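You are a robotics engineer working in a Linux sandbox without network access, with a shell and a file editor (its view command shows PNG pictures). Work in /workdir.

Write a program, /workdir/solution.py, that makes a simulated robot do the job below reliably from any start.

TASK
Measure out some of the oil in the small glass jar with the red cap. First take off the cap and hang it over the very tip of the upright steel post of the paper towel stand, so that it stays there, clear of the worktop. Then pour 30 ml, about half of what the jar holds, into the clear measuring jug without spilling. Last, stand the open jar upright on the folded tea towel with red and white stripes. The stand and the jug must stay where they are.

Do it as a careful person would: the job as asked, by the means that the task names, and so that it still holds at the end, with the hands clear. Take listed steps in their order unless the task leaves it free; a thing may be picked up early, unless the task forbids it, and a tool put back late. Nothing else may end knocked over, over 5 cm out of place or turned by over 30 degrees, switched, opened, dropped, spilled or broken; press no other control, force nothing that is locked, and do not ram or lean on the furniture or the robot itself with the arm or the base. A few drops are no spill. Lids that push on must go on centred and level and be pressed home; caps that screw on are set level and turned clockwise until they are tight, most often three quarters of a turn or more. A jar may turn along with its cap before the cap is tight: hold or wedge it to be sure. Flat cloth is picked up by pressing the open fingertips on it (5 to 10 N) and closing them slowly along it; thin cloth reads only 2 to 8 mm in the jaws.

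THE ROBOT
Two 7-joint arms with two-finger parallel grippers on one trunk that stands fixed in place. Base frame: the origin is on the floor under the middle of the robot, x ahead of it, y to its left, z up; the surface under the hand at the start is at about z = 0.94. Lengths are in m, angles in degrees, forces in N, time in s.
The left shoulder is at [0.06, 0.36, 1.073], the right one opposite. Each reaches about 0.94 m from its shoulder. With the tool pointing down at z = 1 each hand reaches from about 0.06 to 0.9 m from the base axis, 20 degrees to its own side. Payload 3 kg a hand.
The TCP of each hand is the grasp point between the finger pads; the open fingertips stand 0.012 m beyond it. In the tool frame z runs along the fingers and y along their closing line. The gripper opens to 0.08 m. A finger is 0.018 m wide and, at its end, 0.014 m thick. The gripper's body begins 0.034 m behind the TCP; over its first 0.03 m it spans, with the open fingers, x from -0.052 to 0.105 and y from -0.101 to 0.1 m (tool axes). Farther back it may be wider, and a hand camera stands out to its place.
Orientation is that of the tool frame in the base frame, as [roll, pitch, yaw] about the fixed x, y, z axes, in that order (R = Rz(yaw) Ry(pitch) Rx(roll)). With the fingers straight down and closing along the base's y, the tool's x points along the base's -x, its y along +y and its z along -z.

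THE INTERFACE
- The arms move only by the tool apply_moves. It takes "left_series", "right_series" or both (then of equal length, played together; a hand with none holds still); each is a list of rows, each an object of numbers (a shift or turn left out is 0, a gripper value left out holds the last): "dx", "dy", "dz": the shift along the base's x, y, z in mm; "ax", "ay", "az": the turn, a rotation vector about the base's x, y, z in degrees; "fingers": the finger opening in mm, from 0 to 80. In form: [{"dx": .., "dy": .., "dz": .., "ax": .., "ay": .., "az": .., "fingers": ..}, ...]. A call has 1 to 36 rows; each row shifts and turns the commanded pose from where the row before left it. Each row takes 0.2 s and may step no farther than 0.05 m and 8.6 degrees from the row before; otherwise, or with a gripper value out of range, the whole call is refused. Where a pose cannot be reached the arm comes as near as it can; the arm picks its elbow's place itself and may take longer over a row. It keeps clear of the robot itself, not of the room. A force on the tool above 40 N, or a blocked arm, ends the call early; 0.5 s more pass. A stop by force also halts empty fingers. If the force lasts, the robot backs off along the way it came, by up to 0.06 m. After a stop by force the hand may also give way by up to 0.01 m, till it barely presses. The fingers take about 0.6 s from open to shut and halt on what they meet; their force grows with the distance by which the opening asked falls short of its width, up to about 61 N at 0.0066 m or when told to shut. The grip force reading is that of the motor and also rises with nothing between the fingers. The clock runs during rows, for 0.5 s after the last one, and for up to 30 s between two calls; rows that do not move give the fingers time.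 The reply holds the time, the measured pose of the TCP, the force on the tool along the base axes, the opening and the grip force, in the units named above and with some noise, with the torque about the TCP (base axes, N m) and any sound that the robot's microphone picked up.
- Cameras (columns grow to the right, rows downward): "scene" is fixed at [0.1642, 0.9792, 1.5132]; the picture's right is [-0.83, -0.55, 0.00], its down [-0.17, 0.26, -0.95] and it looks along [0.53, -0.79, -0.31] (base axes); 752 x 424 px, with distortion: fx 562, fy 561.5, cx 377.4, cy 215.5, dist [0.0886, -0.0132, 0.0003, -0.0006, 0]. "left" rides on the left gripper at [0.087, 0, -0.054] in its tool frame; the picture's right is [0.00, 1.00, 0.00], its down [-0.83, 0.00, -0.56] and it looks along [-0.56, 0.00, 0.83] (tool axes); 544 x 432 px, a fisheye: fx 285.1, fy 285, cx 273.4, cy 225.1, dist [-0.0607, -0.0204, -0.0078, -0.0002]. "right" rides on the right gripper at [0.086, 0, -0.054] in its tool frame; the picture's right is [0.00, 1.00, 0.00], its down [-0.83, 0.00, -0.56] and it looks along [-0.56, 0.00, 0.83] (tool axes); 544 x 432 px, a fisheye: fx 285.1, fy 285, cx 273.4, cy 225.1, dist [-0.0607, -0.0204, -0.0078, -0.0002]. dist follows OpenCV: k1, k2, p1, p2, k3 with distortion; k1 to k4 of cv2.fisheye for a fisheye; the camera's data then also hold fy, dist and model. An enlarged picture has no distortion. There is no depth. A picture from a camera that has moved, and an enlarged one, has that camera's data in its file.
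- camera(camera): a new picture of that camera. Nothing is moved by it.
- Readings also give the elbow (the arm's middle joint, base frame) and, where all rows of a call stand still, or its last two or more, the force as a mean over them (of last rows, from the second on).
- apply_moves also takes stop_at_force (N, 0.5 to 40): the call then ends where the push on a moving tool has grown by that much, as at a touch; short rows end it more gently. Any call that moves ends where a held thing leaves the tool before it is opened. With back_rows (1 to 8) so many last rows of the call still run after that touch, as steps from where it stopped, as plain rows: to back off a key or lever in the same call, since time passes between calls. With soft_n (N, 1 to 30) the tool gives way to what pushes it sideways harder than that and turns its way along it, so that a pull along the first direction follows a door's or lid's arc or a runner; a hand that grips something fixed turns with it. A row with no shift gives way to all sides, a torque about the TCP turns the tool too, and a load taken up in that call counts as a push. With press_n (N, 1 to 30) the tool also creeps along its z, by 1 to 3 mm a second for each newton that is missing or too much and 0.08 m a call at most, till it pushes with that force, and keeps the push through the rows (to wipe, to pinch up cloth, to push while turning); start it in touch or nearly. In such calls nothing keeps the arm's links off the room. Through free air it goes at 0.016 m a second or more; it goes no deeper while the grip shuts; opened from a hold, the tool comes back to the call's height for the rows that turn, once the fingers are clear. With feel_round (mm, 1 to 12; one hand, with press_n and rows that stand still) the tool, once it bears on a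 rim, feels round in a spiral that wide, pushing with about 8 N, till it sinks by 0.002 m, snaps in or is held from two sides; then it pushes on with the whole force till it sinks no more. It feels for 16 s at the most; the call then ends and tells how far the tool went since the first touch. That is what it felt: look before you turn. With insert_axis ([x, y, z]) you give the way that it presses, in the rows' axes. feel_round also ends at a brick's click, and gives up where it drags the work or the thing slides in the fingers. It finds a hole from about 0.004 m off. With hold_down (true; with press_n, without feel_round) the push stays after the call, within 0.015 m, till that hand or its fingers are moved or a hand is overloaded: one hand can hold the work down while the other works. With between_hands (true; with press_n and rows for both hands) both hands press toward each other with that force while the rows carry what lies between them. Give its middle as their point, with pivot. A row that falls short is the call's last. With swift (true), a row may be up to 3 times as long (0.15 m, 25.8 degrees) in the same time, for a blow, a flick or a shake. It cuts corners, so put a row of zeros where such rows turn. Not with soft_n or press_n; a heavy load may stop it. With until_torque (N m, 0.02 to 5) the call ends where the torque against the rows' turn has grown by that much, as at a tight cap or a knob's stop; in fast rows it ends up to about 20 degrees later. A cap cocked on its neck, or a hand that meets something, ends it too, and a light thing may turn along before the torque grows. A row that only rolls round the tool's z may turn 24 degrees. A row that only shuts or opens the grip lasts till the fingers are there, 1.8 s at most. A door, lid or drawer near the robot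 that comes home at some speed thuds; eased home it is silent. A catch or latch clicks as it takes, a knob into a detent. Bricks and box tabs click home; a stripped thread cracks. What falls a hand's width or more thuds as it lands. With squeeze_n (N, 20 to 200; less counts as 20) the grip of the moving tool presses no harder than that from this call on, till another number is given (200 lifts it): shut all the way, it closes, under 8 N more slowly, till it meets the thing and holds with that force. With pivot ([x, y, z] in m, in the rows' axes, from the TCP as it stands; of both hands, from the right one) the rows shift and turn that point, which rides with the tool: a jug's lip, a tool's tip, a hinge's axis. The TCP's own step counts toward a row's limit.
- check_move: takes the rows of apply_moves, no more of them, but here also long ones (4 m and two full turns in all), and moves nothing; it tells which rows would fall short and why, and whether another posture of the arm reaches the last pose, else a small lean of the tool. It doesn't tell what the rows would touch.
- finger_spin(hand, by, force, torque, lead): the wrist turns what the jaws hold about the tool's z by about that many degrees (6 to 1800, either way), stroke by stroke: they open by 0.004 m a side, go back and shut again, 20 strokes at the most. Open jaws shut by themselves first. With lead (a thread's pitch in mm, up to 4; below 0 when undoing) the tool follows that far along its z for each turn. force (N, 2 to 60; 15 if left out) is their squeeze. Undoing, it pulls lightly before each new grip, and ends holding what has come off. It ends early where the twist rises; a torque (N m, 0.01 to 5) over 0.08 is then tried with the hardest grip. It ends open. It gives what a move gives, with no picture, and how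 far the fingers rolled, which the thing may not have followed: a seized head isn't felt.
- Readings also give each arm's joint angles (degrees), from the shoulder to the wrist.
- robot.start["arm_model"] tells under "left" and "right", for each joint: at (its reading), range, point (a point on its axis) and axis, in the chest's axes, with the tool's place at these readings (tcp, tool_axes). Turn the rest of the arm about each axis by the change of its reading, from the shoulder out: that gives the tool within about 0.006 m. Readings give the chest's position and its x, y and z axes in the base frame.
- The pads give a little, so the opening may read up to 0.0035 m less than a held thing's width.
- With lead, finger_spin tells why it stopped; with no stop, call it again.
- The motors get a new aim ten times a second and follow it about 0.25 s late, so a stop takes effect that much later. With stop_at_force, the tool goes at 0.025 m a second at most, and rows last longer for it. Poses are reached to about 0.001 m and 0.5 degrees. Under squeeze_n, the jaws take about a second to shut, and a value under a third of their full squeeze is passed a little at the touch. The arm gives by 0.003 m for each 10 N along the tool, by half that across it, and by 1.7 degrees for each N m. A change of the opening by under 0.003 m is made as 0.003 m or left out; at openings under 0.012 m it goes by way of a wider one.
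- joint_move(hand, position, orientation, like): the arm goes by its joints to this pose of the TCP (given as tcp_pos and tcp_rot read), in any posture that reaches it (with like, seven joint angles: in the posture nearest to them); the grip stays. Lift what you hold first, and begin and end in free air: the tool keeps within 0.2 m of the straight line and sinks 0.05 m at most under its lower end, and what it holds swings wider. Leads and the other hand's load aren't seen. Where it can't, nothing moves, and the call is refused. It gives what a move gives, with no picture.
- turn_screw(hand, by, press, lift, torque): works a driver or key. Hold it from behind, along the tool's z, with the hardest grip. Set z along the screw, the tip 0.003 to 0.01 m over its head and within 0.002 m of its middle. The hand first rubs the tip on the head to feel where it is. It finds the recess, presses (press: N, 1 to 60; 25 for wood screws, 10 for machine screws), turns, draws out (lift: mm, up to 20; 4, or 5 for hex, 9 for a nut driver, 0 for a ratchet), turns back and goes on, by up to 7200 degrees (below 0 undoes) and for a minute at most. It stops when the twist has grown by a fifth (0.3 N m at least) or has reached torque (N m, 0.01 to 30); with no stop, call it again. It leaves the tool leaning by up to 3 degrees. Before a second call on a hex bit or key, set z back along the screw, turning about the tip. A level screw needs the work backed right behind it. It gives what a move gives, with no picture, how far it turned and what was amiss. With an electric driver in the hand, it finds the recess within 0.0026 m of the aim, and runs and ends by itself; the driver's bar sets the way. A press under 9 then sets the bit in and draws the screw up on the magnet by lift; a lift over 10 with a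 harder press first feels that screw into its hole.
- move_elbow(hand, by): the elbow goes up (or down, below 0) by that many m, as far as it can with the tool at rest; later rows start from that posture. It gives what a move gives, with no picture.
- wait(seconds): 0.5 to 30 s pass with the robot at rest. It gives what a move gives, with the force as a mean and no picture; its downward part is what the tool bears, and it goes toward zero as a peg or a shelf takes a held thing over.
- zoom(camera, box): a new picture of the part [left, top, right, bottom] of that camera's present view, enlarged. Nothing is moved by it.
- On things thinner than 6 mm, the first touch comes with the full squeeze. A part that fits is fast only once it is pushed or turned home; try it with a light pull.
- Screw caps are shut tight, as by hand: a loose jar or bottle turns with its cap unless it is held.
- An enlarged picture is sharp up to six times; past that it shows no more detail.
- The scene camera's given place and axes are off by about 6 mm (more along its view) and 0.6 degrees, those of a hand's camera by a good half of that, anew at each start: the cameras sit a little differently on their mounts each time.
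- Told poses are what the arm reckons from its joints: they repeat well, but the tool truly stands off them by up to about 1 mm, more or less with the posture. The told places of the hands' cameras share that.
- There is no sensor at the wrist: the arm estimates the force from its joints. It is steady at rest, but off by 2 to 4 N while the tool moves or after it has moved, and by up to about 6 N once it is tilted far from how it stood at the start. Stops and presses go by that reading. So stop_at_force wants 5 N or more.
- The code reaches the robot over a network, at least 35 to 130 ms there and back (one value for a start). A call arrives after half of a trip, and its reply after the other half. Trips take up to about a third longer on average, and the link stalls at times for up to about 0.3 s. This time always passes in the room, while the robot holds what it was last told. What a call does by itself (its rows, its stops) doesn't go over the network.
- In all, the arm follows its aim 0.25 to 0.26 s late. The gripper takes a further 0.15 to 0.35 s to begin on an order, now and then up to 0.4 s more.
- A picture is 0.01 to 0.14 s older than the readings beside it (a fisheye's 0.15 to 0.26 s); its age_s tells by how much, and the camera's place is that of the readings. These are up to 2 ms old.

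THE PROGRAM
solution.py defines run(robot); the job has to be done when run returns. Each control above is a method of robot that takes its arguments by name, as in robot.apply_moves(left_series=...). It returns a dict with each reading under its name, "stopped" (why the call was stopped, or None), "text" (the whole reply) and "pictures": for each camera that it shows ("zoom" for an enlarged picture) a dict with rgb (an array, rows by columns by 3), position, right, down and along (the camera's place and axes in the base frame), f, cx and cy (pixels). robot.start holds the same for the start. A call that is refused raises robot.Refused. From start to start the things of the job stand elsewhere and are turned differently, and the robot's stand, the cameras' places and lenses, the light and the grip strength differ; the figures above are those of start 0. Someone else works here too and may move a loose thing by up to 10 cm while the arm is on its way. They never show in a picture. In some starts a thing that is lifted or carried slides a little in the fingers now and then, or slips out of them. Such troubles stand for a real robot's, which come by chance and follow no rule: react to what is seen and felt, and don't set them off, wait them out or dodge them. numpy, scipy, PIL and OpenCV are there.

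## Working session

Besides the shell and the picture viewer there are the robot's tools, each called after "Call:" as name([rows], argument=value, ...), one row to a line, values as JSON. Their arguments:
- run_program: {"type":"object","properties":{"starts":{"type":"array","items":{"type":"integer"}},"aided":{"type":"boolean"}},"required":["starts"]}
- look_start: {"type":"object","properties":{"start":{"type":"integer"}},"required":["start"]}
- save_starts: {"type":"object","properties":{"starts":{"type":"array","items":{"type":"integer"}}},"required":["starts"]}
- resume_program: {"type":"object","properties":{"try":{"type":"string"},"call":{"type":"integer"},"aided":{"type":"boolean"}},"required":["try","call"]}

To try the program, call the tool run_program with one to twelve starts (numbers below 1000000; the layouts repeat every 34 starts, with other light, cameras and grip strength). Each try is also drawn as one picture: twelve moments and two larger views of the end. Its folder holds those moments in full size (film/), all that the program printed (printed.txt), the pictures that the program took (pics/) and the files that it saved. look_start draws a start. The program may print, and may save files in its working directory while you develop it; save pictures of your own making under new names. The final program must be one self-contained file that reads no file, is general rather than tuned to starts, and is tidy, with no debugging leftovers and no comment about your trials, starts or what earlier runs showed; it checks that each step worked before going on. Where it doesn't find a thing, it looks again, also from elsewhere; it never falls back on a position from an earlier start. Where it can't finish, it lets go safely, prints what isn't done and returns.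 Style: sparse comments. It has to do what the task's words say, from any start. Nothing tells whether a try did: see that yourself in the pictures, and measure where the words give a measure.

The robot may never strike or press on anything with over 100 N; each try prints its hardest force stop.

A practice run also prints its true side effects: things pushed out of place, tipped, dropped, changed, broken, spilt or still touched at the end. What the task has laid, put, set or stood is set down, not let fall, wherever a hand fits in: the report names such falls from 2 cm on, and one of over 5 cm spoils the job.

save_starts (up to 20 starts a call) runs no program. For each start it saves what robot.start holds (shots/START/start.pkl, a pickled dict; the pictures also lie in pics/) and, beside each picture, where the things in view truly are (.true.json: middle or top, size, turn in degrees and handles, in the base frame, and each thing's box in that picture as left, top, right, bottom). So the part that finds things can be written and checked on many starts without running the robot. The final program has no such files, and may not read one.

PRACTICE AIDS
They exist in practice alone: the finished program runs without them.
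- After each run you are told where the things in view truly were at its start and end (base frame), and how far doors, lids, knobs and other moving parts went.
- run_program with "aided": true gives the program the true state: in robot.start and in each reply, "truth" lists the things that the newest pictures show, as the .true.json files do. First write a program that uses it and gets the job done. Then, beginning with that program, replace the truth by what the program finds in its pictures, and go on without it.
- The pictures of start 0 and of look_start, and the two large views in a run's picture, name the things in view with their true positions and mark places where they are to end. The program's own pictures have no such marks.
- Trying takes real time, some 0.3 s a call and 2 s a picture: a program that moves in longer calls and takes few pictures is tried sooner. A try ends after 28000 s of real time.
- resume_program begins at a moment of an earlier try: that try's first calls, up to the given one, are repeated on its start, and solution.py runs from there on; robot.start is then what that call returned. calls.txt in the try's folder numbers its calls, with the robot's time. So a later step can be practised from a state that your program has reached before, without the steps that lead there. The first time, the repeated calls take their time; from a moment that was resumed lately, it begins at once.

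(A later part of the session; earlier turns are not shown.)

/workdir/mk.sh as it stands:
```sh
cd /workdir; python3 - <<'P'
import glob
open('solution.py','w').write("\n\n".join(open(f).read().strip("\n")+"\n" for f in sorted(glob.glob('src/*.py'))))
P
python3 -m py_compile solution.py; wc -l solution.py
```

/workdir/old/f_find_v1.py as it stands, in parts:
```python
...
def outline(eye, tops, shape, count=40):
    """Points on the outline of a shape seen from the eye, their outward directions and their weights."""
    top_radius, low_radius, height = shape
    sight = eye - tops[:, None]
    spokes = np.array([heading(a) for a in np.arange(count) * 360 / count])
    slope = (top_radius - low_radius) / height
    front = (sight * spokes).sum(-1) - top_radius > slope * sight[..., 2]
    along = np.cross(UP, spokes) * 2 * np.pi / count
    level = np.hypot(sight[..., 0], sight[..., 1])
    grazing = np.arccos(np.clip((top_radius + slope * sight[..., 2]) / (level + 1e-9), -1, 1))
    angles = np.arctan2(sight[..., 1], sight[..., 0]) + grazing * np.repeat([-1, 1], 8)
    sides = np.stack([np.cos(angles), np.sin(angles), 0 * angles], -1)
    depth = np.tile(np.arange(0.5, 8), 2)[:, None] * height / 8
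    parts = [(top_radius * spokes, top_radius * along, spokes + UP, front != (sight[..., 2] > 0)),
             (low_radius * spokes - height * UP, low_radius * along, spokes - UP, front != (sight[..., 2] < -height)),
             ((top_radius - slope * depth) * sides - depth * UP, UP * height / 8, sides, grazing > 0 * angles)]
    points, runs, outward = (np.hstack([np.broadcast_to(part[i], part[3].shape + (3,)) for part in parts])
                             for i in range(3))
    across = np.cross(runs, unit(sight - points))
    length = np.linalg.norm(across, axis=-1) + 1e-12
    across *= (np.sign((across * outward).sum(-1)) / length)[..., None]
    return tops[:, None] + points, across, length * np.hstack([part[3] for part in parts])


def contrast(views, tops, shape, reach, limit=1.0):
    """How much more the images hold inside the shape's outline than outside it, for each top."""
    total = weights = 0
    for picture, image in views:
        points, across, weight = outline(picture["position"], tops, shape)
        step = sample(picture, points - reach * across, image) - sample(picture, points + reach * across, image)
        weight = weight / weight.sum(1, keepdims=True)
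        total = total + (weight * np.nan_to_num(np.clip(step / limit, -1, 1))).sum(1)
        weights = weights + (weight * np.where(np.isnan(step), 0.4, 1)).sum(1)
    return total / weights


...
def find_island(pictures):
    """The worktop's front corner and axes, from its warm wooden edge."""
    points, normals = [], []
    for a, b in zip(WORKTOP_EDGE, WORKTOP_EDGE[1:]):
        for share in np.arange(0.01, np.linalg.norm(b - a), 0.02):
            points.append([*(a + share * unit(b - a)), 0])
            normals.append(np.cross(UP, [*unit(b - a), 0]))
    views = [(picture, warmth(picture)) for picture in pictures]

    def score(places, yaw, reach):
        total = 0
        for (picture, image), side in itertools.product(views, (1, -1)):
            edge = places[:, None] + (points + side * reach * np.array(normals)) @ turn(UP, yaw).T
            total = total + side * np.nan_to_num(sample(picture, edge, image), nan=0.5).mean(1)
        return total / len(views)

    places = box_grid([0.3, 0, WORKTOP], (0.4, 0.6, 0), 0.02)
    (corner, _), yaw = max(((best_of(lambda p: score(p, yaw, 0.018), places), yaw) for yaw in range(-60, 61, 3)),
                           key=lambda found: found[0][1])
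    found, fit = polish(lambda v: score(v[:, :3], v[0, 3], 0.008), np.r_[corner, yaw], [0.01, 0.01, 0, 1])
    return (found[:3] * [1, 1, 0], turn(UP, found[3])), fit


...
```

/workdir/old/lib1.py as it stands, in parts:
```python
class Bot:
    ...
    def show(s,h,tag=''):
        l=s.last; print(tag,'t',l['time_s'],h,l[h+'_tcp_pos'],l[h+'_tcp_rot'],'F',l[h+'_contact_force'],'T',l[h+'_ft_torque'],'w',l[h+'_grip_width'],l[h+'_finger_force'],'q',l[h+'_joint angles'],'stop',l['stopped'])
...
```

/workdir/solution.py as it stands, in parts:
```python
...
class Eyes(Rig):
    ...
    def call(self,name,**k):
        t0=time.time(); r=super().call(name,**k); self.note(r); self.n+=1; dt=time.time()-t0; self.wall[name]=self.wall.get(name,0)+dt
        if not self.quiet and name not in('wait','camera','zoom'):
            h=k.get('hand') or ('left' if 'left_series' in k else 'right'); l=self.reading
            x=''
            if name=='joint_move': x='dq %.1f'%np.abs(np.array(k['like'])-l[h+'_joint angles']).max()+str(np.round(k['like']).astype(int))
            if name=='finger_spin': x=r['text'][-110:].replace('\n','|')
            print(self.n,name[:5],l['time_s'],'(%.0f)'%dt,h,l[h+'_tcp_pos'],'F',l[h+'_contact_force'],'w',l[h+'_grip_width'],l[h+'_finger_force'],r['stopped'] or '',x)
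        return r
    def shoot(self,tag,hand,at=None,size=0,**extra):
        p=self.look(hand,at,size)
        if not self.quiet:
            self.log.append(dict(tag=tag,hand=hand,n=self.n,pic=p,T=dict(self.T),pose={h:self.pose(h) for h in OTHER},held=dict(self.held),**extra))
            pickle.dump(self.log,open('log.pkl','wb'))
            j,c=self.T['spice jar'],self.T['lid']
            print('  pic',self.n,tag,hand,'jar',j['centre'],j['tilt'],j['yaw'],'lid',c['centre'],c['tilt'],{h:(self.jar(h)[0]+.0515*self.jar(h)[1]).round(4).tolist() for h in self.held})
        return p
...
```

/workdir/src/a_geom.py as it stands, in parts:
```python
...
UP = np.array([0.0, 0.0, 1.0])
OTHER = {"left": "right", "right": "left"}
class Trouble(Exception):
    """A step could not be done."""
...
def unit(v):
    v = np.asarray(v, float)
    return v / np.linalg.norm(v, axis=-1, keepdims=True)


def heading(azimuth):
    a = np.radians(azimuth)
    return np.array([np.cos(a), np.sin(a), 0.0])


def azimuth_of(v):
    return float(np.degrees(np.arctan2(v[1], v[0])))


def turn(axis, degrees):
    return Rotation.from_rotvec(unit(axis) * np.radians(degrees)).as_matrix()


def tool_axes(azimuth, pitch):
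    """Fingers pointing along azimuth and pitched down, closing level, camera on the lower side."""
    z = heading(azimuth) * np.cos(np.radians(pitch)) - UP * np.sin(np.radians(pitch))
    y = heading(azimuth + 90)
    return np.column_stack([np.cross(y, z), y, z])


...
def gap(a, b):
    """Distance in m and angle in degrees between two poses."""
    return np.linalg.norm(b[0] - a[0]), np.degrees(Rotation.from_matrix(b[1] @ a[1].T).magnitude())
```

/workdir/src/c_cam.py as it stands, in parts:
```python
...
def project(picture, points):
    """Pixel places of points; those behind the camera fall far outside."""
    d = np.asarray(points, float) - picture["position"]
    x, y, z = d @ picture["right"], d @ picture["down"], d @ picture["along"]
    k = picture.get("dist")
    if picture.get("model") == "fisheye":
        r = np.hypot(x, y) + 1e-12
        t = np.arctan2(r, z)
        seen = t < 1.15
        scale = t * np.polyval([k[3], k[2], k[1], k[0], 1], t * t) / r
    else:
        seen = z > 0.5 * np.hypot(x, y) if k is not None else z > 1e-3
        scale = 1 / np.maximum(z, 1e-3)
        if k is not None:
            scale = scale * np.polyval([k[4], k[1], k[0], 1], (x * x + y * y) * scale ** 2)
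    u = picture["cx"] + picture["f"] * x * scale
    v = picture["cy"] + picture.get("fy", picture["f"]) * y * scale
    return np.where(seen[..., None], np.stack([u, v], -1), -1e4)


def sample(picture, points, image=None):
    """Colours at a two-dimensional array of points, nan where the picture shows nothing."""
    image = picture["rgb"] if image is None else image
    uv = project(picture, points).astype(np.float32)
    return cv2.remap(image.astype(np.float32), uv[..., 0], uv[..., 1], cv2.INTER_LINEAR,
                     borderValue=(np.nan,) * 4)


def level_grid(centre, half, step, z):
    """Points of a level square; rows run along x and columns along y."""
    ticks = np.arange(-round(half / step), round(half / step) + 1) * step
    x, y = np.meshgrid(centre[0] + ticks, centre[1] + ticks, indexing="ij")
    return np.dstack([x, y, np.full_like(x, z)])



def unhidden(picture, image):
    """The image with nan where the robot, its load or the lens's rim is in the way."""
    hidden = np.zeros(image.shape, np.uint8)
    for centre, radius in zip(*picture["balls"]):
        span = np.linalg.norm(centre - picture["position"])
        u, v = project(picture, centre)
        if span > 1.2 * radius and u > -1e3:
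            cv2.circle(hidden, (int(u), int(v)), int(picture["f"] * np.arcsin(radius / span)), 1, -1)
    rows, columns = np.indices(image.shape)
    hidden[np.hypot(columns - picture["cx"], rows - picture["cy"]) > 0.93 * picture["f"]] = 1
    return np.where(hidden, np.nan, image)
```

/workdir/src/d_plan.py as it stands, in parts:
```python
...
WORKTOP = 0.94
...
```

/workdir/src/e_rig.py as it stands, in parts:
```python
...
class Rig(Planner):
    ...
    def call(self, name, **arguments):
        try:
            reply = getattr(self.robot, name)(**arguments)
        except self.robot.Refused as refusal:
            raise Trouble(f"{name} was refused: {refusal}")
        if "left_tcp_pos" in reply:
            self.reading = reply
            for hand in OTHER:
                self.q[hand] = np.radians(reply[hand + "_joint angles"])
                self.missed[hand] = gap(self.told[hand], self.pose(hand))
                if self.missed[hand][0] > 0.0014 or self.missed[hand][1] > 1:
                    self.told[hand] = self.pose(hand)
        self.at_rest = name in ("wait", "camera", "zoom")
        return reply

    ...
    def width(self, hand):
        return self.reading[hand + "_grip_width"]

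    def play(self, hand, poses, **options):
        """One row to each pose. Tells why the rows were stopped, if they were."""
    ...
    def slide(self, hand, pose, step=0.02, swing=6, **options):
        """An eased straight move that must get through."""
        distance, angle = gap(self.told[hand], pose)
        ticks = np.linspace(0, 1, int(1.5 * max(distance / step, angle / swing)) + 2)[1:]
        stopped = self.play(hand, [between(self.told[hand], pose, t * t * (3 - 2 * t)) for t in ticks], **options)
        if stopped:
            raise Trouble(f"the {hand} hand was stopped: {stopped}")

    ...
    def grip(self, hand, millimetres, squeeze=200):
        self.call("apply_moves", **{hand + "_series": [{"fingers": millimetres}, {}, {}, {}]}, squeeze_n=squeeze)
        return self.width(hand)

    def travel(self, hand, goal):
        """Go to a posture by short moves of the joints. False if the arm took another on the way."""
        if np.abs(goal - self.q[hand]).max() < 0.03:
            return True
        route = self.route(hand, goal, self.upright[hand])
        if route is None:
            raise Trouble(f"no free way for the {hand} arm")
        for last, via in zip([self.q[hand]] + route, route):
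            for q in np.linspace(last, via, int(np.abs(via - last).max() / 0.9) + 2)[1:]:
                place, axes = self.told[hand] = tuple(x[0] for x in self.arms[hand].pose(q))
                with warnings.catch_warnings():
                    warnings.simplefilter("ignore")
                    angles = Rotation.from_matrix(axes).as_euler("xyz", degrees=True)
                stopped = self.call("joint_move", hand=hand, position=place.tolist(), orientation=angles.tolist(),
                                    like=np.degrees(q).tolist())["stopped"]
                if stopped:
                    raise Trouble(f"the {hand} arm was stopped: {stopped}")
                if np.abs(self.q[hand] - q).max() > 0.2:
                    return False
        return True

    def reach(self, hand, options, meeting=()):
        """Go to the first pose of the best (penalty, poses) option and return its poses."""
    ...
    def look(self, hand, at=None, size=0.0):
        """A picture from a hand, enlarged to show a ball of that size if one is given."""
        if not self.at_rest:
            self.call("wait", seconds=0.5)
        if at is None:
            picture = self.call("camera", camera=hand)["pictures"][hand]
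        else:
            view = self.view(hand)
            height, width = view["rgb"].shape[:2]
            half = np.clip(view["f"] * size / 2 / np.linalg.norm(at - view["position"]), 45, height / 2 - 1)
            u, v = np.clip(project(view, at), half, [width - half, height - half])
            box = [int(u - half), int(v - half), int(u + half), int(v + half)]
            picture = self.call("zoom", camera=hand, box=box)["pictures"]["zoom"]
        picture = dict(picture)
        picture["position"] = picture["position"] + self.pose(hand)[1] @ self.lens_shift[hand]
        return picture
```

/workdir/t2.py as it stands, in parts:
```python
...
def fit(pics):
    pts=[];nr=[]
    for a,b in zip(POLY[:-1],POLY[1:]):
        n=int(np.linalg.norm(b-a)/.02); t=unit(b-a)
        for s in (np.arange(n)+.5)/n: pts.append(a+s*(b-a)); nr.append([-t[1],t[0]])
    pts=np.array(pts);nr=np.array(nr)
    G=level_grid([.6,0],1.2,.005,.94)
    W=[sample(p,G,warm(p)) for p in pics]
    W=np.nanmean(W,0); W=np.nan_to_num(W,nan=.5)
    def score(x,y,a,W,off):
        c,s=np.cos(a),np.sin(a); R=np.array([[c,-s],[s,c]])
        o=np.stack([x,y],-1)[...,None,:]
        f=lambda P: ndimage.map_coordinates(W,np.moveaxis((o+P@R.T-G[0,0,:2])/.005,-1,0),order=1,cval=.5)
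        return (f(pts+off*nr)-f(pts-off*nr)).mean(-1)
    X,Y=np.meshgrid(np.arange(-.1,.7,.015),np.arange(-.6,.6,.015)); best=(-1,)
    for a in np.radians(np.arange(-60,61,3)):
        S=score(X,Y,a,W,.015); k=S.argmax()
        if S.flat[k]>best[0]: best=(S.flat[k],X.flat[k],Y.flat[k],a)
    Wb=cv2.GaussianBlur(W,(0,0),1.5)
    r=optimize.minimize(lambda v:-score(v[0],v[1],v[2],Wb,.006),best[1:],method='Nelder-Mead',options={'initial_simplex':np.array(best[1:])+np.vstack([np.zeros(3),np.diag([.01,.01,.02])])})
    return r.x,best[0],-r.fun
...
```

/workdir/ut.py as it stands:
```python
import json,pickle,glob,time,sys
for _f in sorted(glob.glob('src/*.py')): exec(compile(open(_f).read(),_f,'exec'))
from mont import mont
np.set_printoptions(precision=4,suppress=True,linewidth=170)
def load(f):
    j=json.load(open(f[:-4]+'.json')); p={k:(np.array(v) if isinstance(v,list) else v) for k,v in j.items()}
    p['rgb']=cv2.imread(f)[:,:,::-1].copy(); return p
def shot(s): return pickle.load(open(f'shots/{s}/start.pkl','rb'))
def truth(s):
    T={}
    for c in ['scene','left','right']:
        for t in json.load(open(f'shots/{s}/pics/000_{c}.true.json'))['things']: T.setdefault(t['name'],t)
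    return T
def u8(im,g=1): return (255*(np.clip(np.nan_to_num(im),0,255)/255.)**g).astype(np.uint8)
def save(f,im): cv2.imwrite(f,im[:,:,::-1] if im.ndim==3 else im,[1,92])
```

```bash
cd /workdir && cp src/h_job.py old/h_job_v1.py && cp src/f_find.py old/f_find_v2.py && cat > src/f_find.py <<'P'
# ---------------------------------------------------------------- finding things

JAR_RADIUS, JAR_HEIGHT, NECK_RADIUS, OIL_RADIUS = 0.023, 0.103, 0.0163, 0.0207
RING_RADIUS, RING_HEIGHT, BAND_HEIGHT, LABEL_HALF = 0.018, 0.0855, 0.0605, 70
CAP_RADIUS, CAP_TOP, LOOSE_CAP_TOP = 0.0195, 0.106, 0.110
POST_HEIGHT, LOOP_RADIUS, WIRE_RADIUS, DISC_HEIGHT = 0.314, 0.012, 0.003, 0.007
JUG_HEIGHT, TOWEL_HEIGHT, TOWEL_HALF = 0.145, 0.014, np.array([0.083, 0.108])
# Upright shapes, placed by the middle of their top: top radius, bottom radius, height.
LOOSE_CAP = (CAP_RADIUS, CAP_RADIUS, 0.018)
SHUT_CAP = (CAP_RADIUS, CAP_RADIUS, 0.022)
DISC = (0.075, 0.075, 0.004)
JUG = (0.059, 0.044, JUG_HEIGHT)
# The edge of the dark worktop, from its front corner.
WORKTOP_EDGE = np.array([[0, -0.6], [0, 0], [0.235, 0.35], [0.745, 0.35], [0.93, 0.13]])
LEVEL = np.eye(3)[:2]


def channels(picture):
    return np.moveaxis(cv2.GaussianBlur(picture["rgb"].astype(np.float32), (0, 0), 0.7), -1, 0)


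def redness(picture):
    r, g, b = channels(picture)
    return np.clip(((r - g - 1.5 * np.maximum(g - b, 0)) / (r + g + 15) - 0.05) / 0.3, 0, 1)


def warmth(picture):
    r, _, b = channels(picture)
    return np.clip(((r - b) / (r + b + 20) - 0.15) / 0.2, 0, 1)


def brightness(picture):
    return np.log(channels(picture).mean(0) + 8)


def sideways(picture, place):
    return unit(np.cross(UP, picture["position"] - place))


def spread(centre, spans, step):
    """A grid of places that reaches from the centre as far as each span, either way."""
    ticks = [np.linspace(-1, 1, 2 * round(np.linalg.norm(span) / step) + 1) for span in spans]
    return centre + np.stack(np.meshgrid(*ticks), -1).reshape(-1, len(spans)) @ spans


def best_of(score, places):
    scores = np.concatenate([score(part) for part in np.array_split(places, len(places) // 2000 + 1)])
    return places[scores.argmax()], scores.max()


def polish(score, start, moves):
    """The values near the start that score best, among those that the moves lead to."""
    simplex = np.vstack([np.zeros(len(moves)), np.eye(len(moves))])
    found = optimize.minimize(lambda v: -score((start + v @ moves)[None])[0], simplex[0], method="Nelder-Mead",
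                              options={"initial_simplex": simplex, "xatol": 0.02, "fatol": 1e-3})
    return start + found.x @ moves, -found.fun


def locate(score, guess, spans, step):
    return polish(score, best_of(score, spread(guess, spans, step))[0], step * unit(spans))


def outline(eye, tops, shape, count=40):
    """Points on the outline of a shape seen from the eye, their outward directions and their weights."""
    top_radius, low_radius, height = shape
    sight = eye - tops[:, None]
    spokes = heading(np.arange(count) * 360 / count)
    slope = (top_radius - low_radius) / height
    front = (sight * spokes).sum(-1) - top_radius > slope * sight[..., 2]
    along = np.cross(UP, spokes) * 2 * np.pi / count
    level = np.hypot(sight[..., 0], sight[..., 1])
    grazing = np.arccos(np.clip((top_radius + slope * sight[..., 2]) / (level + 1e-9), -1, 1))
    angles = np.arctan2(sight[..., 1], sight[..., 0]) + grazing * np.repeat([-1, 1], 8)
    sides = heading(np.degrees(angles))
    depth = np.tile(np.arange(0.5, 8), 2)[:, None] * height / 8
    parts = [(top_radius * spokes, top_radius * along, spokes + UP, front != (sight[..., 2] > 0)),
             (low_radius * spokes - height * UP, low_radius * along, spokes - UP, front != (sight[..., 2] < -height)),
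             ((top_radius - slope * depth) * sides - depth * UP, UP * height / 8, sides, grazing > 0 * angles)]
    points, runs, outward = (np.hstack([np.broadcast_to(part[i], part[3].shape + (3,)) for part in parts])
                             for i in range(3))
    across = np.cross(runs, unit(sight - points))
    length = np.linalg.norm(across, axis=-1) + 1e-12
    across *= (np.sign((across * outward).sum(-1)) / length)[..., None]
    return tops[:, None] + points, across, length * np.hstack([part[3] for part in parts])


def contrast(views, tops, shape, reach, limit=1.0):
    """How much more the images hold inside the shape's outline than outside it, for each top."""
    total = weights = 0
    for picture, image in views:
        points, across, weight = outline(picture["position"], tops, shape)
        step = sample(picture, points - reach * across, image) - sample(picture, points + reach * across, image)
        weight = weight / weight.sum(1, keepdims=True)
        total = total + (weight * np.nan_to_num(np.clip(step / limit, -1, 1))).sum(1)
        weights = weights + (weight * np.where(np.isnan(step), 0.4, 1)).sum(1)
    return total / weights


def find_island(pictures):
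    """The worktop's front corner and axes, from its warm wooden edge."""
    points, normals = [], []
    for a, b in zip(WORKTOP_EDGE, WORKTOP_EDGE[1:]):
        for share in np.arange(0.01, np.linalg.norm(b - a), 0.02):
            points.append([*(a + share * unit(b - a)), 0])
            normals.append(np.cross(UP, [*unit(b - a), 0]))
    views = [(picture, warmth(picture)) for picture in pictures]

    def score(places, yaw, reach):
        total = 0
        for (picture, image), side in itertools.product(views, (1, -1)):
            edge = places[:, None] + (points + side * reach * np.array(normals)) @ turn(UP, yaw).T
            total = total + side * np.nan_to_num(sample(picture, edge, image), nan=0.5).mean(1)
        return total / len(views)

    places = spread([0.3, 0, WORKTOP], [[0.4], [0.6]] * LEVEL, 0.02)
    (corner, _), yaw = max(((best_of(lambda p: score(p, yaw, 0.018), places), yaw) for yaw in range(-60, 61, 3)),
                           key=lambda found: found[0][1])
    found, fit = polish(lambda v: score(v[:, :3], v[0, 3], 0.008), np.r_[corner, yaw],
                        np.diag([0.01, 0.01, 0, 1])[[0, 1, 3]])
    return (found[:3] * [1, 1, 0], turn(UP, found[3])), fit


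def on_worktop(island, places):
    x, y = np.moveaxis((places - island[0]) @ island[1], -1, 0)[:2]
    return (x > -0.02) & (x < 0.85) & (y > -0.47) & (y < 0.37) & (y < 1.49 * x + 0.03) & ((x < 0.51) | (y > 0.09))


def worktop_places(island, height, step):
    places = spread(island[0] + island[1] @ [0.4, 0, WORKTOP + height], 0.6 * LEVEL, step)
    return places[on_worktop(island, places)]


def find_cap(pictures, island):
    views = [(picture, unhidden(picture, redness(picture))) for picture in pictures]
    top, _ = best_of(lambda p: contrast(views, p, SHUT_CAP, 0.009), worktop_places(island, CAP_TOP, 0.006))
    return polish(lambda p: contrast(views, p, SHUT_CAP, 0.005), top, 0.003 * LEVEL)


def find_stand(pictures, island):
    """The tip of the post, from the bright disc that it stands on."""
    views = [(picture, unhidden(picture, brightness(picture))) for picture in pictures]
    top, _ = best_of(lambda p: contrast(views, p, DISC, 0.007, 0.3), worktop_places(island, DISC_HEIGHT, 0.006))
    top, fit = polish(lambda p: contrast(views, p, DISC, 0.004, 0.5), top, 0.003 * LEVEL)
    return top + (POST_HEIGHT - DISC_HEIGHT) * UP, fit


def find_jug(pictures, island, post, near=None, within=0.0):
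    """The middle of the jug's rim, from the faint sheen of its wall."""
    views = [(picture, unhidden(picture, brightness(picture))) for picture in pictures]
    places = worktop_places(island, JUG_HEIGHT, 0.005) if near is None else spread(near, within * LEVEL, 0.005)
    places = places[np.linalg.norm((places - post)[:, :2], axis=1) > 0.11]
    top, _ = best_of(lambda p: contrast(views, p, JUG, 0.005, 0.12), places)
    return polish(lambda p: contrast(views, p, JUG, 0.004, 0.12), top, 0.003 * LEVEL)


def find_towel(pictures, island):
    """The middle of the striped towel's top and its axes, and the share of it that shows."""
    step = 0.004
    grid = level_grid(island[0] + island[1] @ [0.4, 0, 0], 0.56, step, WORKTOP + 0.003)
    red = np.ma.masked_invalid([sample(p, grid, unhidden(p, redness(p))) for p in pictures]).max(0)
    cloth = cv2.morphologyEx(red.filled(0) * on_worktop(island, grid), cv2.MORPH_CLOSE, np.ones((9, 9)))
    votes = np.where(red.mask, 0, 2 * np.minimum(1.5 * cloth, 1) - 1)
    found = []
    for yaw in range(0, 180, 4):
        inside = (np.abs(level_grid([0, 0], 0.14, step, 0) @ turn(UP, yaw))[..., :2] < TOWEL_HALF).all(-1)
        fit = cv2.GaussianBlur(cv2.filter2D(votes, -1, inside / inside.sum()), (0, 0), 2)
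        found.append((fit.max(), yaw, grid.reshape(-1, 3)[fit.argmax()]))
    fit, yaw, middle = max(found, key=lambda item: item[0])
    return (np.r_[middle[:2], WORKTOP + TOWEL_HEIGHT], turn(UP, yaw)), fit


def fit_cap(picture, guess, shape, spans):
    """The cap's top within the spans about the guess, and how well it shows."""
    views = [(picture, cv2.morphologyEx(redness(picture), cv2.MORPH_CLOSE, np.ones((5, 11))))]
    return locate(lambda p: (contrast(views, p, shape, 0.0008) + contrast(views, p, shape, 0.0025)) / 2,
                  guess, spans, 0.0015)


def fit_ring(picture, foot):
    """Where the red ring under the neck puts the open jar's foot, and how well it shows."""
    red = cv2.GaussianBlur(redness(picture), (0, 0), 1)
    spokes, side = heading(np.arange(0, 360, 10)), sideways(picture, foot)
    across = unit(np.cross(np.cross(UP, spokes), picture["position"] - foot - RING_HEIGHT * UP))
    weight = 1.5 + spokes @ np.cross(side, UP)

    def score(feet):
        ring = feet[:, None] + RING_HEIGHT * UP + RING_RADIUS * spokes
        on, inside, outside = (np.nan_to_num(sample(picture, ring + r * across, red)) for r in (0, -0.0026, 0.0026))
        return (on - (inside + outside) / 2 - np.minimum(inside, outside) / 2) @ weight / weight.sum()

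    return locate(score, foot, np.array([0.012 * side, 0.03 * UP]), 0.0005)


def fit_label(picture, foot):
    """Which way the label faces, where the red band along its top puts the jar's foot, and how much of it shows."""
    angles, facing = np.arange(-60, 61, 5), azimuth_of(picture["position"] - foot)
    feet = spread(foot, np.array([0.008 * sideways(picture, foot), 0.014 * UP]), 0.0005)
    red = redness(picture)
    white = np.clip(channels(picture).min(0) / np.quantile(picture["rgb"], 0.6), 0, 1)

    def along(image, height):
        points = feet[:, None] + (BAND_HEIGHT + height) * UP + JAR_RADIUS * heading(facing + angles)
        return np.nan_to_num(sample(picture, points, image))

    band = ((along(red, -0.0015) + along(red, 0.0015)) / 2 * (1 - along(red, 0.0038) / 2)
            * along(white, -0.0038) * (1 - along(red, -0.0038)))
    turns = np.arange(-180, 180, 5)
    covered = np.abs((angles - turns[:, None] + 180) % 360 - 180) < LABEL_HALF
    scores = (band - 0.35) * np.cos(np.radians(angles)) @ covered.T
    best = scores.max(1).argmax()
    if scores.max() < 0.7:
        return facing + 180, foot, 0.0
    likely = turns[scores[best] > scores.max() - 1e-6]
    return facing + azimuth_of(heading(likely).sum(0)), feet[best], band[best].mean()


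def fit_level(picture, foot, low, high):
    """The height of the oil above the jar's foot, seen from a little below, and how well it shows."""
    _, g, b = channels(picture)
    heights = np.arange(low - 0.004, high + 0.004, 0.0001)
    spokes = heading(azimuth_of(picture["position"] - foot) + np.arange(-45, 46, 2))
    points = foot + heights[:, None, None] * UP + OIL_RADIUS * spokes
    yellow = np.nan_to_num(sample(picture, points, np.clip((g - b) / (g + b + 10), 0, 0.45)))
    below, above = (ndimage.uniform_filter1d(yellow, 21, 0, origin=origin) for origin in (10, -10))
    step = np.quantile(below - above, 0.6, axis=1)[40:-40]
    return heights[40 + step.argmax()], step.max()


def fit_post(pictures, guess):
    """The tip of the post, a loop of six-sided wire, and how well its edges show."""
    bend = np.radians(np.r_[np.zeros(7), np.arange(15, 180, 25), np.full(7, 180)])[:, None, None]
    drop = np.r_[np.arange(7), np.zeros(7), np.arange(7)[::-1]][:, None, None] * 0.007 + LOOP_RADIUS + WIRE_RADIUS
    round_wire = np.radians(np.arange(0, 360, 30))[:, None]
    ridge = np.arange(12) % 2 == 0
    images = [np.log(np.dstack(channels(picture)) + 12) for picture in pictures]

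    def score(tips, yaw):
        radial, normal = np.cos(bend) * heading(yaw) + np.sin(bend) * UP, heading(yaw + 90)
        outward, run = np.cos(round_wire) * radial + np.sin(round_wire) * normal, np.cross(normal, radial)
        middle = LOOP_RADIUS * radial - drop * UP
        points = middle + WIRE_RADIUS * outward * np.where(ridge, 1, 0.87)[:, None]
        behind, total = points - middle[::-1], 0
        for picture, image in zip(pictures, images):
            sight = unit(picture["position"] - guess)
            across = np.broadcast_to(unit(np.cross(run, sight)), points.shape)
            facing = (outward * np.cross(across, run)).sum(-1)
            shown = (behind @ sight > -2 * WIRE_RADIUS) | (np.abs(behind @ np.cross(UP, sight)) > 0.8 * WIRE_RADIUS)
            for used, weight in ((shown & ridge & (facing > -0.5), 1), (shown & ~ridge & (facing > 0.5), -0.5)):
                one, two = (sample(picture, tips[:, None] + points[used] + r * across[used], image)
                            for r in (-0.0004, 0.0004))
                total = total + weight * np.tanh(np.nan_to_num(np.abs(one - two).mean(-1)) / 0.25).mean(1)
        return total / len(pictures)

    tips = spread(guess, 0.015 * LEVEL, 0.0007)
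    (tip, _), yaw = max(((best_of(lambda p: score(p, yaw), tips), yaw) for yaw in range(0, 180, 4)),
                        key=lambda found: found[0][1])
    found, fit = polish(lambda v: score(v[:, :3], v[0, 3]), np.r_[tip, yaw], np.diag([0.0005] * 3 + [2]))
    return found[:3], fit
P
python3 - <<'P'
s=open('/workdir/src/a_geom.py').read()
s=s.replace("return np.array([np.cos(a), np.sin(a), 0.0])","return np.stack([np.cos(a), np.sin(a), 0 * a], -1)")
open('/workdir/src/a_geom.py','w').write(s)
s=open('/workdir/src/c_cam.py').read()
s=s.replace("\n\n\n\ndef unhidden","\n\n\ndef unhidden")
open('/workdir/src/c_cam.py','w').write(s)
s=open('/workdir/src/e_rig.py').read()
s=s.replace('''        picture = dict(picture)
        picture["position"] = picture["position"] + self.pose(hand)[1] @ self.lens_shift[hand]
        return picture''','''        return self.framed(hand, picture)

    def framed(self, hand, picture):
        """The picture with its camera's true place, and the balls of the robot that may hide things in it."""
        balls = [self.balls(side, self.q[side]) for side in OTHER]
        return dict(picture, position=picture["position"] + self.pose(hand)[1] @ self.lens_shift[hand],
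                    balls=(np.vstack([at[0] for at, _ in balls]), np.hstack([radii for _, radii in balls])))''')
open('/workdir/src/e_rig.py','w').write(s)
P
cat > src/g_eyes.py <<'P'
# ---------------------------------------------------------------- looking

LENS = np.array([0.087, 0, -0.054])
LOOKOUT_HEIGHT = 1.38
MOVED = 0.02


class Eyes(Rig):
    """Knows where the things stand, and looks at them again before they are used."""

    def facing(self, hand, place):
        return azimuth_of(place - self.arms[hand].shoulder)

    def look_over(self, hand, target, swing=0):
        """A wide picture of the target from high above the things."""
        options = []
        for elevation, aside in itertools.product((65, 50, 80, 38), (0, -20, 20, -45, 45)):
            azimuth = self.facing(hand, target) + swing + aside
            sight, axes = tool_axes(azimuth, elevation)[:, 2], tool_axes(azimuth, min(90, elevation + 25))
            eye = target + sight * (LOOKOUT_HEIGHT - target[2]) / sight[2]
            options.append((abs(elevation - 65) / 20 + abs(aside) / 30, [(eye - axes @ LENS, axes)]))
        self.reach(hand, options)
        return self.look(hand)

    def search(self, name, finder, least, pictures, hand, near):
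        """What the finder makes of the pictures; more are taken from other places until it is sure."""
        for swing in (0, 40, -40, None):
            if pictures:
                found, fit = finder(pictures)
                if fit >= least:
                    return found
            if swing is not None:
                pictures.append(self.look_over(hand, np.r_[near[:2], WORKTOP + 0.06], swing))
        raise Trouble(f"the {name} was not found")

    def find_jar(self, pictures, hand, near):
        self.cap = self.search("jar", lambda p: find_cap(p, self.island), 0.5, pictures, hand, near)
        self.columns["jar"] = (*self.cap[:2], 0.025, self.cap[2])

    def find_post(self, pictures, hand, near):
        self.tip = self.search("stand", lambda p: find_stand(p, self.island), 0.6, pictures, hand, near)
        self.columns["post"] = (*self.tip[:2], 0.016, self.tip[2])

    def find_jug(self, pictures, hand, near):
        self.jug = self.search("jug", lambda p: find_jug(p, self.island, self.tip), 0.5, pictures, hand, near)
        self.columns["jug"] = (*self.jug[:2], 0.066, self.jug[2])
        self.columns["handle"] = (*self.jug[:2], 0.1, self.jug[2] - 0.01)

    def find_towel(self, pictures, hand, near):
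        self.towel, self.towel_axes = self.search("towel", lambda p: find_towel(p, self.island), 0.55,
                                                  pictures, hand, near)

    def survey(self):
        pictures = [self.framed(hand, self.robot.start["pictures"][hand]) for hand in OTHER]
        self.island = self.search("worktop", find_island, 0.45, pictures, "left", [0.55, 0.15])
        middle = self.island[0] + self.island[1] @ [0.3, 0, 0]
        self.find_post(pictures, "left", middle)
        jug, _ = find_jug(pictures, self.island, self.tip)
        pictures.append(self.look_over("left", jug - 0.07 * UP))
        self.find_jug(pictures, "left", middle)
        self.find_towel(pictures, "left", middle)
        self.find_jar(pictures, "right", middle)

    def see_cap(self, hand, guess, shape, spans, least=0.55):
        top, fit = fit_cap(self.look(hand, guess - 0.01 * UP, 0.1), guess, shape, np.array(spans))
        return top if fit >= least else None

    def centre_cap(self, hand, second):
        """Two views, a quarter turn apart, give both the cap's place and the camera's place on the hand."""
        first, tops = self.told[hand], []
        for pose in (first, second):
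            if pose is second:
                self.slide(hand, pose)
            tops.append(self.see_cap(hand, self.cap, SHUT_CAP, 0.018 * np.eye(3), 0.7))
            if tops[-1] is None:
                return False
        terms = np.vstack([np.c_[axes, -LEVEL.T] for _, axes in (first, second)])
        found = np.linalg.lstsq(terms, np.ravel((WORKTOP + CAP_TOP) * UP - np.array(tops)), rcond=None)[0]
        if np.linalg.norm(self.lens_shift[hand] + found[:3]) > 0.014:
            return False
        self.lens_shift[hand] += found[:3]
        self.cap = np.r_[found[3:], WORKTOP + CAP_TOP]
        return True

    def see_ring(self, hand, foot):
        """The open jar's foot. Only its height is taken from the picture; the jaws tell the rest."""
        for size in (0.14, 0.2):
            picture = self.look(hand, foot + 0.055 * UP, size)
            seen, fit = fit_ring(picture, foot)
            if fit > 0.45:
                return seen, picture
        raise Trouble("the jar's neck was not seen")

    def see_post(self, hand, poses):
        """Close views of the tip from these poses. False if it is not where it was."""
        pictures = []
        for pose in poses:
            self.slide(hand, pose)
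            pictures.append(self.look(hand, self.tip - 0.025 * UP, 0.1))
        tip, fit = fit_post(pictures, self.tip)
        if fit > 0.6:
            self.tip = tip
        return fit > 0.6

    def jug_stayed(self, hand):
        pictures = [self.look(hand)]
        jug, fit = find_jug(pictures, self.island, self.tip, self.jug, MOVED)
        return fit > 0.35 and fit > 0.8 * find_jug(pictures, self.island, self.tip, self.jug, 0.12)[1]

    def towel_stayed(self, hand):
        (middle, _), fit = find_towel([self.look(hand)], self.island)
        return fit > 0.25 and np.linalg.norm(middle - self.towel) < 1.5 * MOVED
P
cat > src/h_job.py <<'P'
# ---------------------------------------------------------------- the job

WANTED = 30.0
ML_PER_METRE = 1e6 * np.pi * OIL_RADIUS ** 2
# The height of the oil that stays in the jar when it is held at a tilt for five seconds.
KEPT_LEVELS, KEPT_AT_TILT = [0.008, 0.016, 0.022, 0.028, 0.0417, 0.066], [96, 91, 88, 85, 80, 71]
STATION = np.array([0.40, 0.0, 1.265])      # the jar's foot, where both hands work on it
INWARD = {"left": -90, "right": 90}
GRIP_HEIGHT = {"left": 0.042, "right": 0.02}
NECK_GRIP, CAP_GRIP = 0.099, 0.01


class Job(Eyes):
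    def __init__(self, robot):
        super().__init__(robot)
        self.capper, self.holder = "right", "left"
        self.held = {}      # hand: the jar's foot and axis in its tool frame

    def jar(self, hand):
        place, axes = self.told[hand]
        return place + axes @ self.held[hand][0]

    def hold_jar(self, hand, foot):
        place, axes = self.told[hand]
        foot, axis = self.held[hand] = (foot - place) @ axes, UP @ axes
        self.load[hand] = np.array([[*(foot + h * axis), 0.026] for h in (0.02, 0.05, 0.085)])
        self.upright[hand] = axis

    def let_go(self, hand, millimetres=80):
        self.grip(hand, millimetres)
        self.held.pop(hand, None)
        self.load[hand], self.upright[hand] = np.zeros((0, 4)), None

    def holds(self, hand, radius):
        return abs(self.width(hand) + 0.001 - 2 * radius) < 0.004

    def shut_on(self, hand, radius, squeeze=200):
        self.grip(hand, 0, squeeze)
        return self.holds(hand, radius)

    def shift(self, hand, by, **options):
        place, axes = self.told[hand]
        self.slide(hand, (place + by, axes), **options)

    def back_off(self, hand, length=0.09):
        self.shift(hand, -length * self.told[hand][1][:, 2])

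    def approach(self, hand, place):
        """Come to a place along the fingers, watching for anything in the way."""
        axes = self.told[hand][1]
        self.slide(hand, (place - 0.04 * axes[:, 2], axes))
        if self.feel(hand, 0.04 * axes[:, 2], 10, step=0.004):
            self.back_off(hand, 0.04)
            return False
        return True

    def hang_options(self, hand, pitch):
        options, tip = [], self.tip
        for swing in range(-75, 76, 15):
            azimuth = self.facing(hand, tip) + swing
            axes, back = tool_axes(azimuth, pitch), tip + 0.03 * UP - 0.06 * heading(azimuth)
            places = [back + 0.035 * axes[:, 1], back, back - 0.035 * axes[:, 1], tip + 0.025 * UP,
                      tip - 0.007 * UP, tip - 0.007 * UP - 0.07 * axes[:, 2]]
            options.append((abs(swing) / 100, [(place, axes) for place in places]))
        return options

    def share_work(self):
        """The right hand sees to the cap, unless the post is beyond it."""
        for hand, pitch in itertools.product(("right", "left"), (35, 22)):
            if self.choose(hand, self.hang_options(hand, pitch), ("post", "alone"), seeds=60):
                self.capper, self.holder, self.hang_pitch = hand, OTHER[hand], pitch
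                return
        raise Trouble("the post is out of reach")

    def park(self, hand):
        """Draw a hand back to its own side."""
        place = self.arms[hand].shoulder + [0.36, 0, 0.3] - 0.03 * heading(INWARD[hand])
        self.reach(hand, [(abs(swing) / 60, [(place, tool_axes(INWARD[hand] / 3 + swing, 60))])
                          for swing in (0, -30, 30)])

    def stand_by(self, hand):
        """Wait beside the station, looking at it."""
        options = []
        for swing in (0, -10, 10):
            axes = tool_axes(INWARD[hand] + swing, 0)
            place = STATION + GRIP_HEIGHT[hand] * UP
            options.append((abs(swing) / 20, [(place - 0.12 * axes[:, 2], axes), (place, axes)]))
        self.reach(hand, options, ("hand",))

    def pick_jar(self):
        hand = self.capper
        for _ in range(6):
            place, facing, options = self.cap - CAP_GRIP * UP, self.facing(hand, self.cap), []
            for pitch, swing, side in itertools.product((90, 70, 55), range(-140, 141, 20), (-90, 90)):
                first, axes = tool_axes(facing + swing + side, pitch), tool_axes(facing + swing, pitch)
                options.append(((90 - pitch) / 20 + (abs(swing) + abs(swing + side)) / 300,
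                                [(place - 0.08 * first[:, 2], first), (place - 0.08 * axes[:, 2], axes),
                                 (place, axes)]))
            _, second, _ = self.reach(hand, options, ("jar",))
            if self.centre_cap(hand, second) and self.approach(hand, self.cap - CAP_GRIP * UP):
                top = self.see_cap(hand, self.cap, SHUT_CAP, 0.006 * LEVEL, 0.5)
                if top is not None and np.linalg.norm(top - self.cap) < 0.005 and self.lift_jar():
                    return
                self.let_go(hand)
                self.slide(hand, second)
            self.find_jar([self.look(hand)], hand, self.cap)
        raise Trouble("the jar could not be picked up")

    def lift_jar(self):
        hand = self.capper
        if not self.shut_on(hand, CAP_RADIUS):
            return False
        self.hold_jar(hand, self.cap - CAP_TOP * UP)
        try:
            self.shift(hand, 0.02 * UP, step=0.004)
            self.shift(hand, 0.06 * UP)
        except Trouble:
            return False
        if self.holds(hand, CAP_RADIUS):
            del self.columns["jar"]
        return self.holds(hand, CAP_RADIUS)

    def present(self, swings):
        """Bring the jar, held by its cap, to the station."""
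        hand = self.capper
        options, now = [], self.told[hand][1]
        for penalty, swing in swings:
            axes = turn(UP, swing) @ now
            place = STATION - axes @ self.held[hand][0]
            options.append((penalty, [(place, axes), (place - 0.04 * axes[:, 2], axes)]))
        self.reach(hand, options)

    def hanging_foot(self):
        """The foot of the jar that hangs by its cap, which may have slid down in the fingers."""
        hand = self.capper
        guess = self.jar(hand) + (CAP_TOP - 0.004) * UP
        top = self.see_cap(hand, guess, SHUT_CAP, [0.012 * UP], 0.35)
        if top is None or not self.holds(hand, CAP_RADIUS):
            raise Trouble("the jar is no longer in the hand")
        self.hold_jar(hand, top - CAP_TOP * UP)
        return self.jar(hand)

    def give_to_holder(self):
        """The label is turned to the left hand's side, so that the right camera will see the oil."""
        hand = self.holder
        inward = INWARD[self.capper] + 90 - azimuth_of(self.told[self.capper][1][:, 1])
        self.present([(abs(swing) / 100, inward + swing) for swing in range(-180, 180, 30)])
        for tolerance in (20, 30, 45, 181):
            self.stand_by(hand)
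            foot = self.hanging_foot()
            label, seen, shown = fit_label(self.look(hand, foot + 0.055 * UP, 0.13), foot)
            wrong = (INWARD["right"] - label + 180) % 360 - 180
            if abs(wrong) < tolerance:
                break
            self.present([(abs(swing) / 20, wrong + swing) for swing in range(-45, 46, 15)])
        if shown > 0.5:
            self.lens_shift[hand] += (foot - seen) @ self.told[hand][1]
        self.take_jar(hand, foot, GRIP_HEIGHT[hand], JAR_RADIUS)

    def take_jar(self, hand, foot, height, radius):
        place = foot + height * UP + 0.002 * self.told[hand][1][:, 2]
        for _ in range(2):
            if self.approach(hand, place) and self.shut_on(hand, radius):
                self.hold_jar(hand, foot)
                self.let_go(OTHER[hand])
                return
            self.let_go(hand)
        raise Trouble(f"the {hand} hand could not take the jar")

    def unscrew(self):
        hand = self.capper
        top = self.jar(self.holder) + CAP_TOP * UP
        self.back_off(hand, 0.04)
        options = [(abs(swing) / 300, [(top + 0.035 * UP, tool_axes(INWARD[hand] + swing, 90)),
                                       (top - 0.005 * UP, tool_axes(INWARD[hand] + swing, 90)),
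                                       (top - 0.005 * UP, tool_axes(INWARD[hand] + swing + 90, 90))])
                   for swing in range(-180, 180, 30)]
        axes = self.reach(hand, options, ("hand",))[0][1]
        top = self.see_cap(hand, top, SHUT_CAP, np.diag([0.008, 0.008, 0.016]))
        if top is None or not self.approach(hand, top - 0.005 * UP) or not self.shut_on(hand, CAP_RADIUS):
            raise Trouble("the cap could not be gripped")
        self.hold_jar(self.holder, top - CAP_TOP * UP)
        self.slide(hand, (self.told[hand][0], turn(UP, 70) @ axes), swing=4)
        for _ in range(4):
            self.call("finger_spin", hand=hand, by=-720, lead=-3, force=30)
            self.told[hand] = self.pose(hand)
            if self.shut_on(hand, CAP_RADIUS, 30) and not self.feel(hand, 0.012 * UP, 14):
                return
        raise Trouble("the cap did not come off")

    def regrip_cap(self):
        """Rest the loose cap on the jar and take it again from the side, to reach the post."""
        hand = self.capper
        self.feel(hand, -0.03 * UP, 6)
        self.let_go(hand, 70)
        top = self.jar(self.holder) + LOOSE_CAP_TOP * UP
        self.back_off(hand, 0.06)
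        options = []
        for swing in (0, -20, 20, -40, 40):
            axes, place = tool_axes(INWARD[hand] + swing, self.hang_pitch), top - 0.007 * UP
            options.append((abs(swing) / 60, [(place - 0.07 * axes[:, 2], axes), (place, axes),
                                              (place + 0.04 * UP, axes)]))
        axes = self.reach(hand, options, ("hand",))[0][1]
        top = self.see_cap(hand, top, LOOSE_CAP, [0.005 * axes[:, 1], 0.015 * UP], 0.4)
        if top is None or not self.approach(hand, top - 0.007 * UP) or not self.shut_on(hand, CAP_RADIUS, 30):
            raise Trouble("the loose cap could not be gripped")
        self.shift(hand, 0.04 * UP, step=0.005)
        self.load[hand] = np.array([[0, 0, 0, 0.023]])
        self.back_off(hand, 0.06)

    def hang_cap(self):
        hand = self.capper
        for _ in range(4):
            poses = self.reach(hand, self.hang_options(hand, self.hang_pitch), ("post",))
            if not self.see_post(hand, poses[:3]):
                self.find_post([], hand, self.tip)
                continue
            place = self.told[hand][0]
            top = self.see_cap(hand, place + 0.005 * UP, LOOSE_CAP, [0.008 * UP], 0.3)
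            if top is None or not self.holds(hand, CAP_RADIUS):
                raise Trouble("the cap is no longer in the hand")
            self.shift(hand, self.tip + 0.032 * UP - top)
            met = self.feel(hand, -0.038 * UP, 6)
            if met and self.told[hand][0][2] + top[2] - place[2] < self.tip[2] + 0.007:
                break
            self.shift(hand, 0.04 * UP)
        else:
            raise Trouble("the cap could not be set on the post")
        self.let_go(hand, 60)
        self.back_off(hand, 0.07)
        if self.see_cap(hand, self.tip + 0.002 * UP, LOOSE_CAP, 0.005 * np.eye(3), 0.25) is None:
            raise Trouble("the cap did not stay on the post")
        self.grip(hand, 80)

    def pass_jar(self, hand):
        """This hand takes the jar by its body from the other."""
        self.stand_by(hand)
        foot = self.jar(OTHER[hand])
        foot[2] = self.see_ring(hand, foot)[0][2]
        taken = self.told[OTHER[hand]][0][2] - foot[2]
        free = [h for h in np.arange(0.016, 0.067, 0.001) if abs(h - taken) > 0.0235]
        self.take_jar(hand, foot, min(free, key=lambda h: abs(h - GRIP_HEIGHT[hand])), JAR_RADIUS)
        self.back_off(OTHER[hand])

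    def pour_pose(self, azimuth, tilt, away=0.0):
        """The left hand's pose that has the jar's lip over the jug and all of the jar above the rim."""
        foot, axis = self.held["left"]
        axes = tool_axes(azimuth, tilt)
        lip = foot + JAR_HEIGHT * axis + NECK_RADIUS * np.cross([0, 1, 0], axis)
        height = 0.019 + JAR_HEIGHT * max(0, np.cos(np.radians(tilt))) + away
        return self.jug - (0.008 + away / 3) * heading(azimuth) + height * UP - axes @ lip, axes

    def show_jar(self):
        """The left hand holds the jar upright at the station."""
        axes = tool_axes(INWARD["left"], 0)
        place = STATION - axes @ self.held["left"][0]
        if gap(self.told["left"], (place, axes))[0] > 0.02:
            self.reach("left", [(0, [(place - 0.05 * axes[:, 2], axes), (place, axes)])], ("hand",))
        self.slide("left", (place, axes))

    def measure_oil(self, expected):
        """The height of the oil in the jar, seen by the right camera from just below it."""
        self.show_jar()
        for swing in (0, 0, -20, 20):
            foot, options = self.jar("left"), []
            for aside in (0, -10, 10):
                azimuth = INWARD["right"] + swing + aside
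                eye = foot + (expected - 0.012) * UP - 0.17 * heading(azimuth)
                options.append((abs(aside) / 20, [(eye - tool_axes(azimuth, 34) @ LENS, tool_axes(azimuth, 34))]))
            self.reach("right", options)
            self.call("wait", seconds=1.5)
            seen, picture = self.see_ring("right", foot)
            self.hold_jar("left", np.r_[foot[:2], seen[2]])
            level, fit = fit_level(picture, seen, expected - 0.016, min(expected + 0.02, 0.068))
            if fit > 0.12:
                if 0.003 < seen[2] + level - picture["position"][2] < 0.024:
                    return level
                expected = level
        raise Trouble("the oil's level was not seen")

    def tip_jar(self, tilt):
        """Hold the jar over the jug at this tilt, once the jug has been seen to be there."""
        self.back_off("left", 0.05)
        for attempt in range(3):
            facing = self.facing("left", self.jug)
            options = [(abs(swing + 45) / 200,
                        [self.pour_pose(facing + swing, t, away)
                         for t, away in ((25, 0.1), (55, 0.13), (55, 0), (75, 0), (95, 0))])
                       for swing in range(-120, 121, 15)]
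            hover, high, low, _, _ = self.reach("left", options, ("jug", "handle"))
            self.slide("left", high)
            if attempt == 2 or self.jug_stayed("left"):
                break
            self.slide("left", hover)
            self.park("left")
            self.find_jug([], "right", self.jug)
            self.park("right")
        azimuth = azimuth_of(hover[1][:, 2])
        self.slide("left", low)
        self.play("left", [self.pour_pose(azimuth, t) for t in np.linspace(55, tilt, int((tilt - 55) / 1.5) + 2)])
        self.call("wait", seconds=5)
        self.play("left", [self.pour_pose(azimuth, t) for t in np.linspace(tilt, 55, 10)])
        self.slide("left", hover)

    def pour(self):
        """Pour a little short, measure, and top up."""
        level = full = self.measure_oil(0.05)
        goal, bias, spare = full - WANTED / ML_PER_METRE, 0.0, 0.005
        for _ in range(6):
            tilt = np.interp(goal + spare, KEPT_LEVELS, KEPT_AT_TILT) + bias
            self.tip_jar(tilt)
            level = self.measure_oil(goal + spare)
            self.poured = (full - level) * ML_PER_METRE
            if self.poured > WANTED - 1.5:
                break
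            bias, spare = tilt - np.interp(level, KEPT_LEVELS, KEPT_AT_TILT), 0.0003

    def towel_options(self, pitch):
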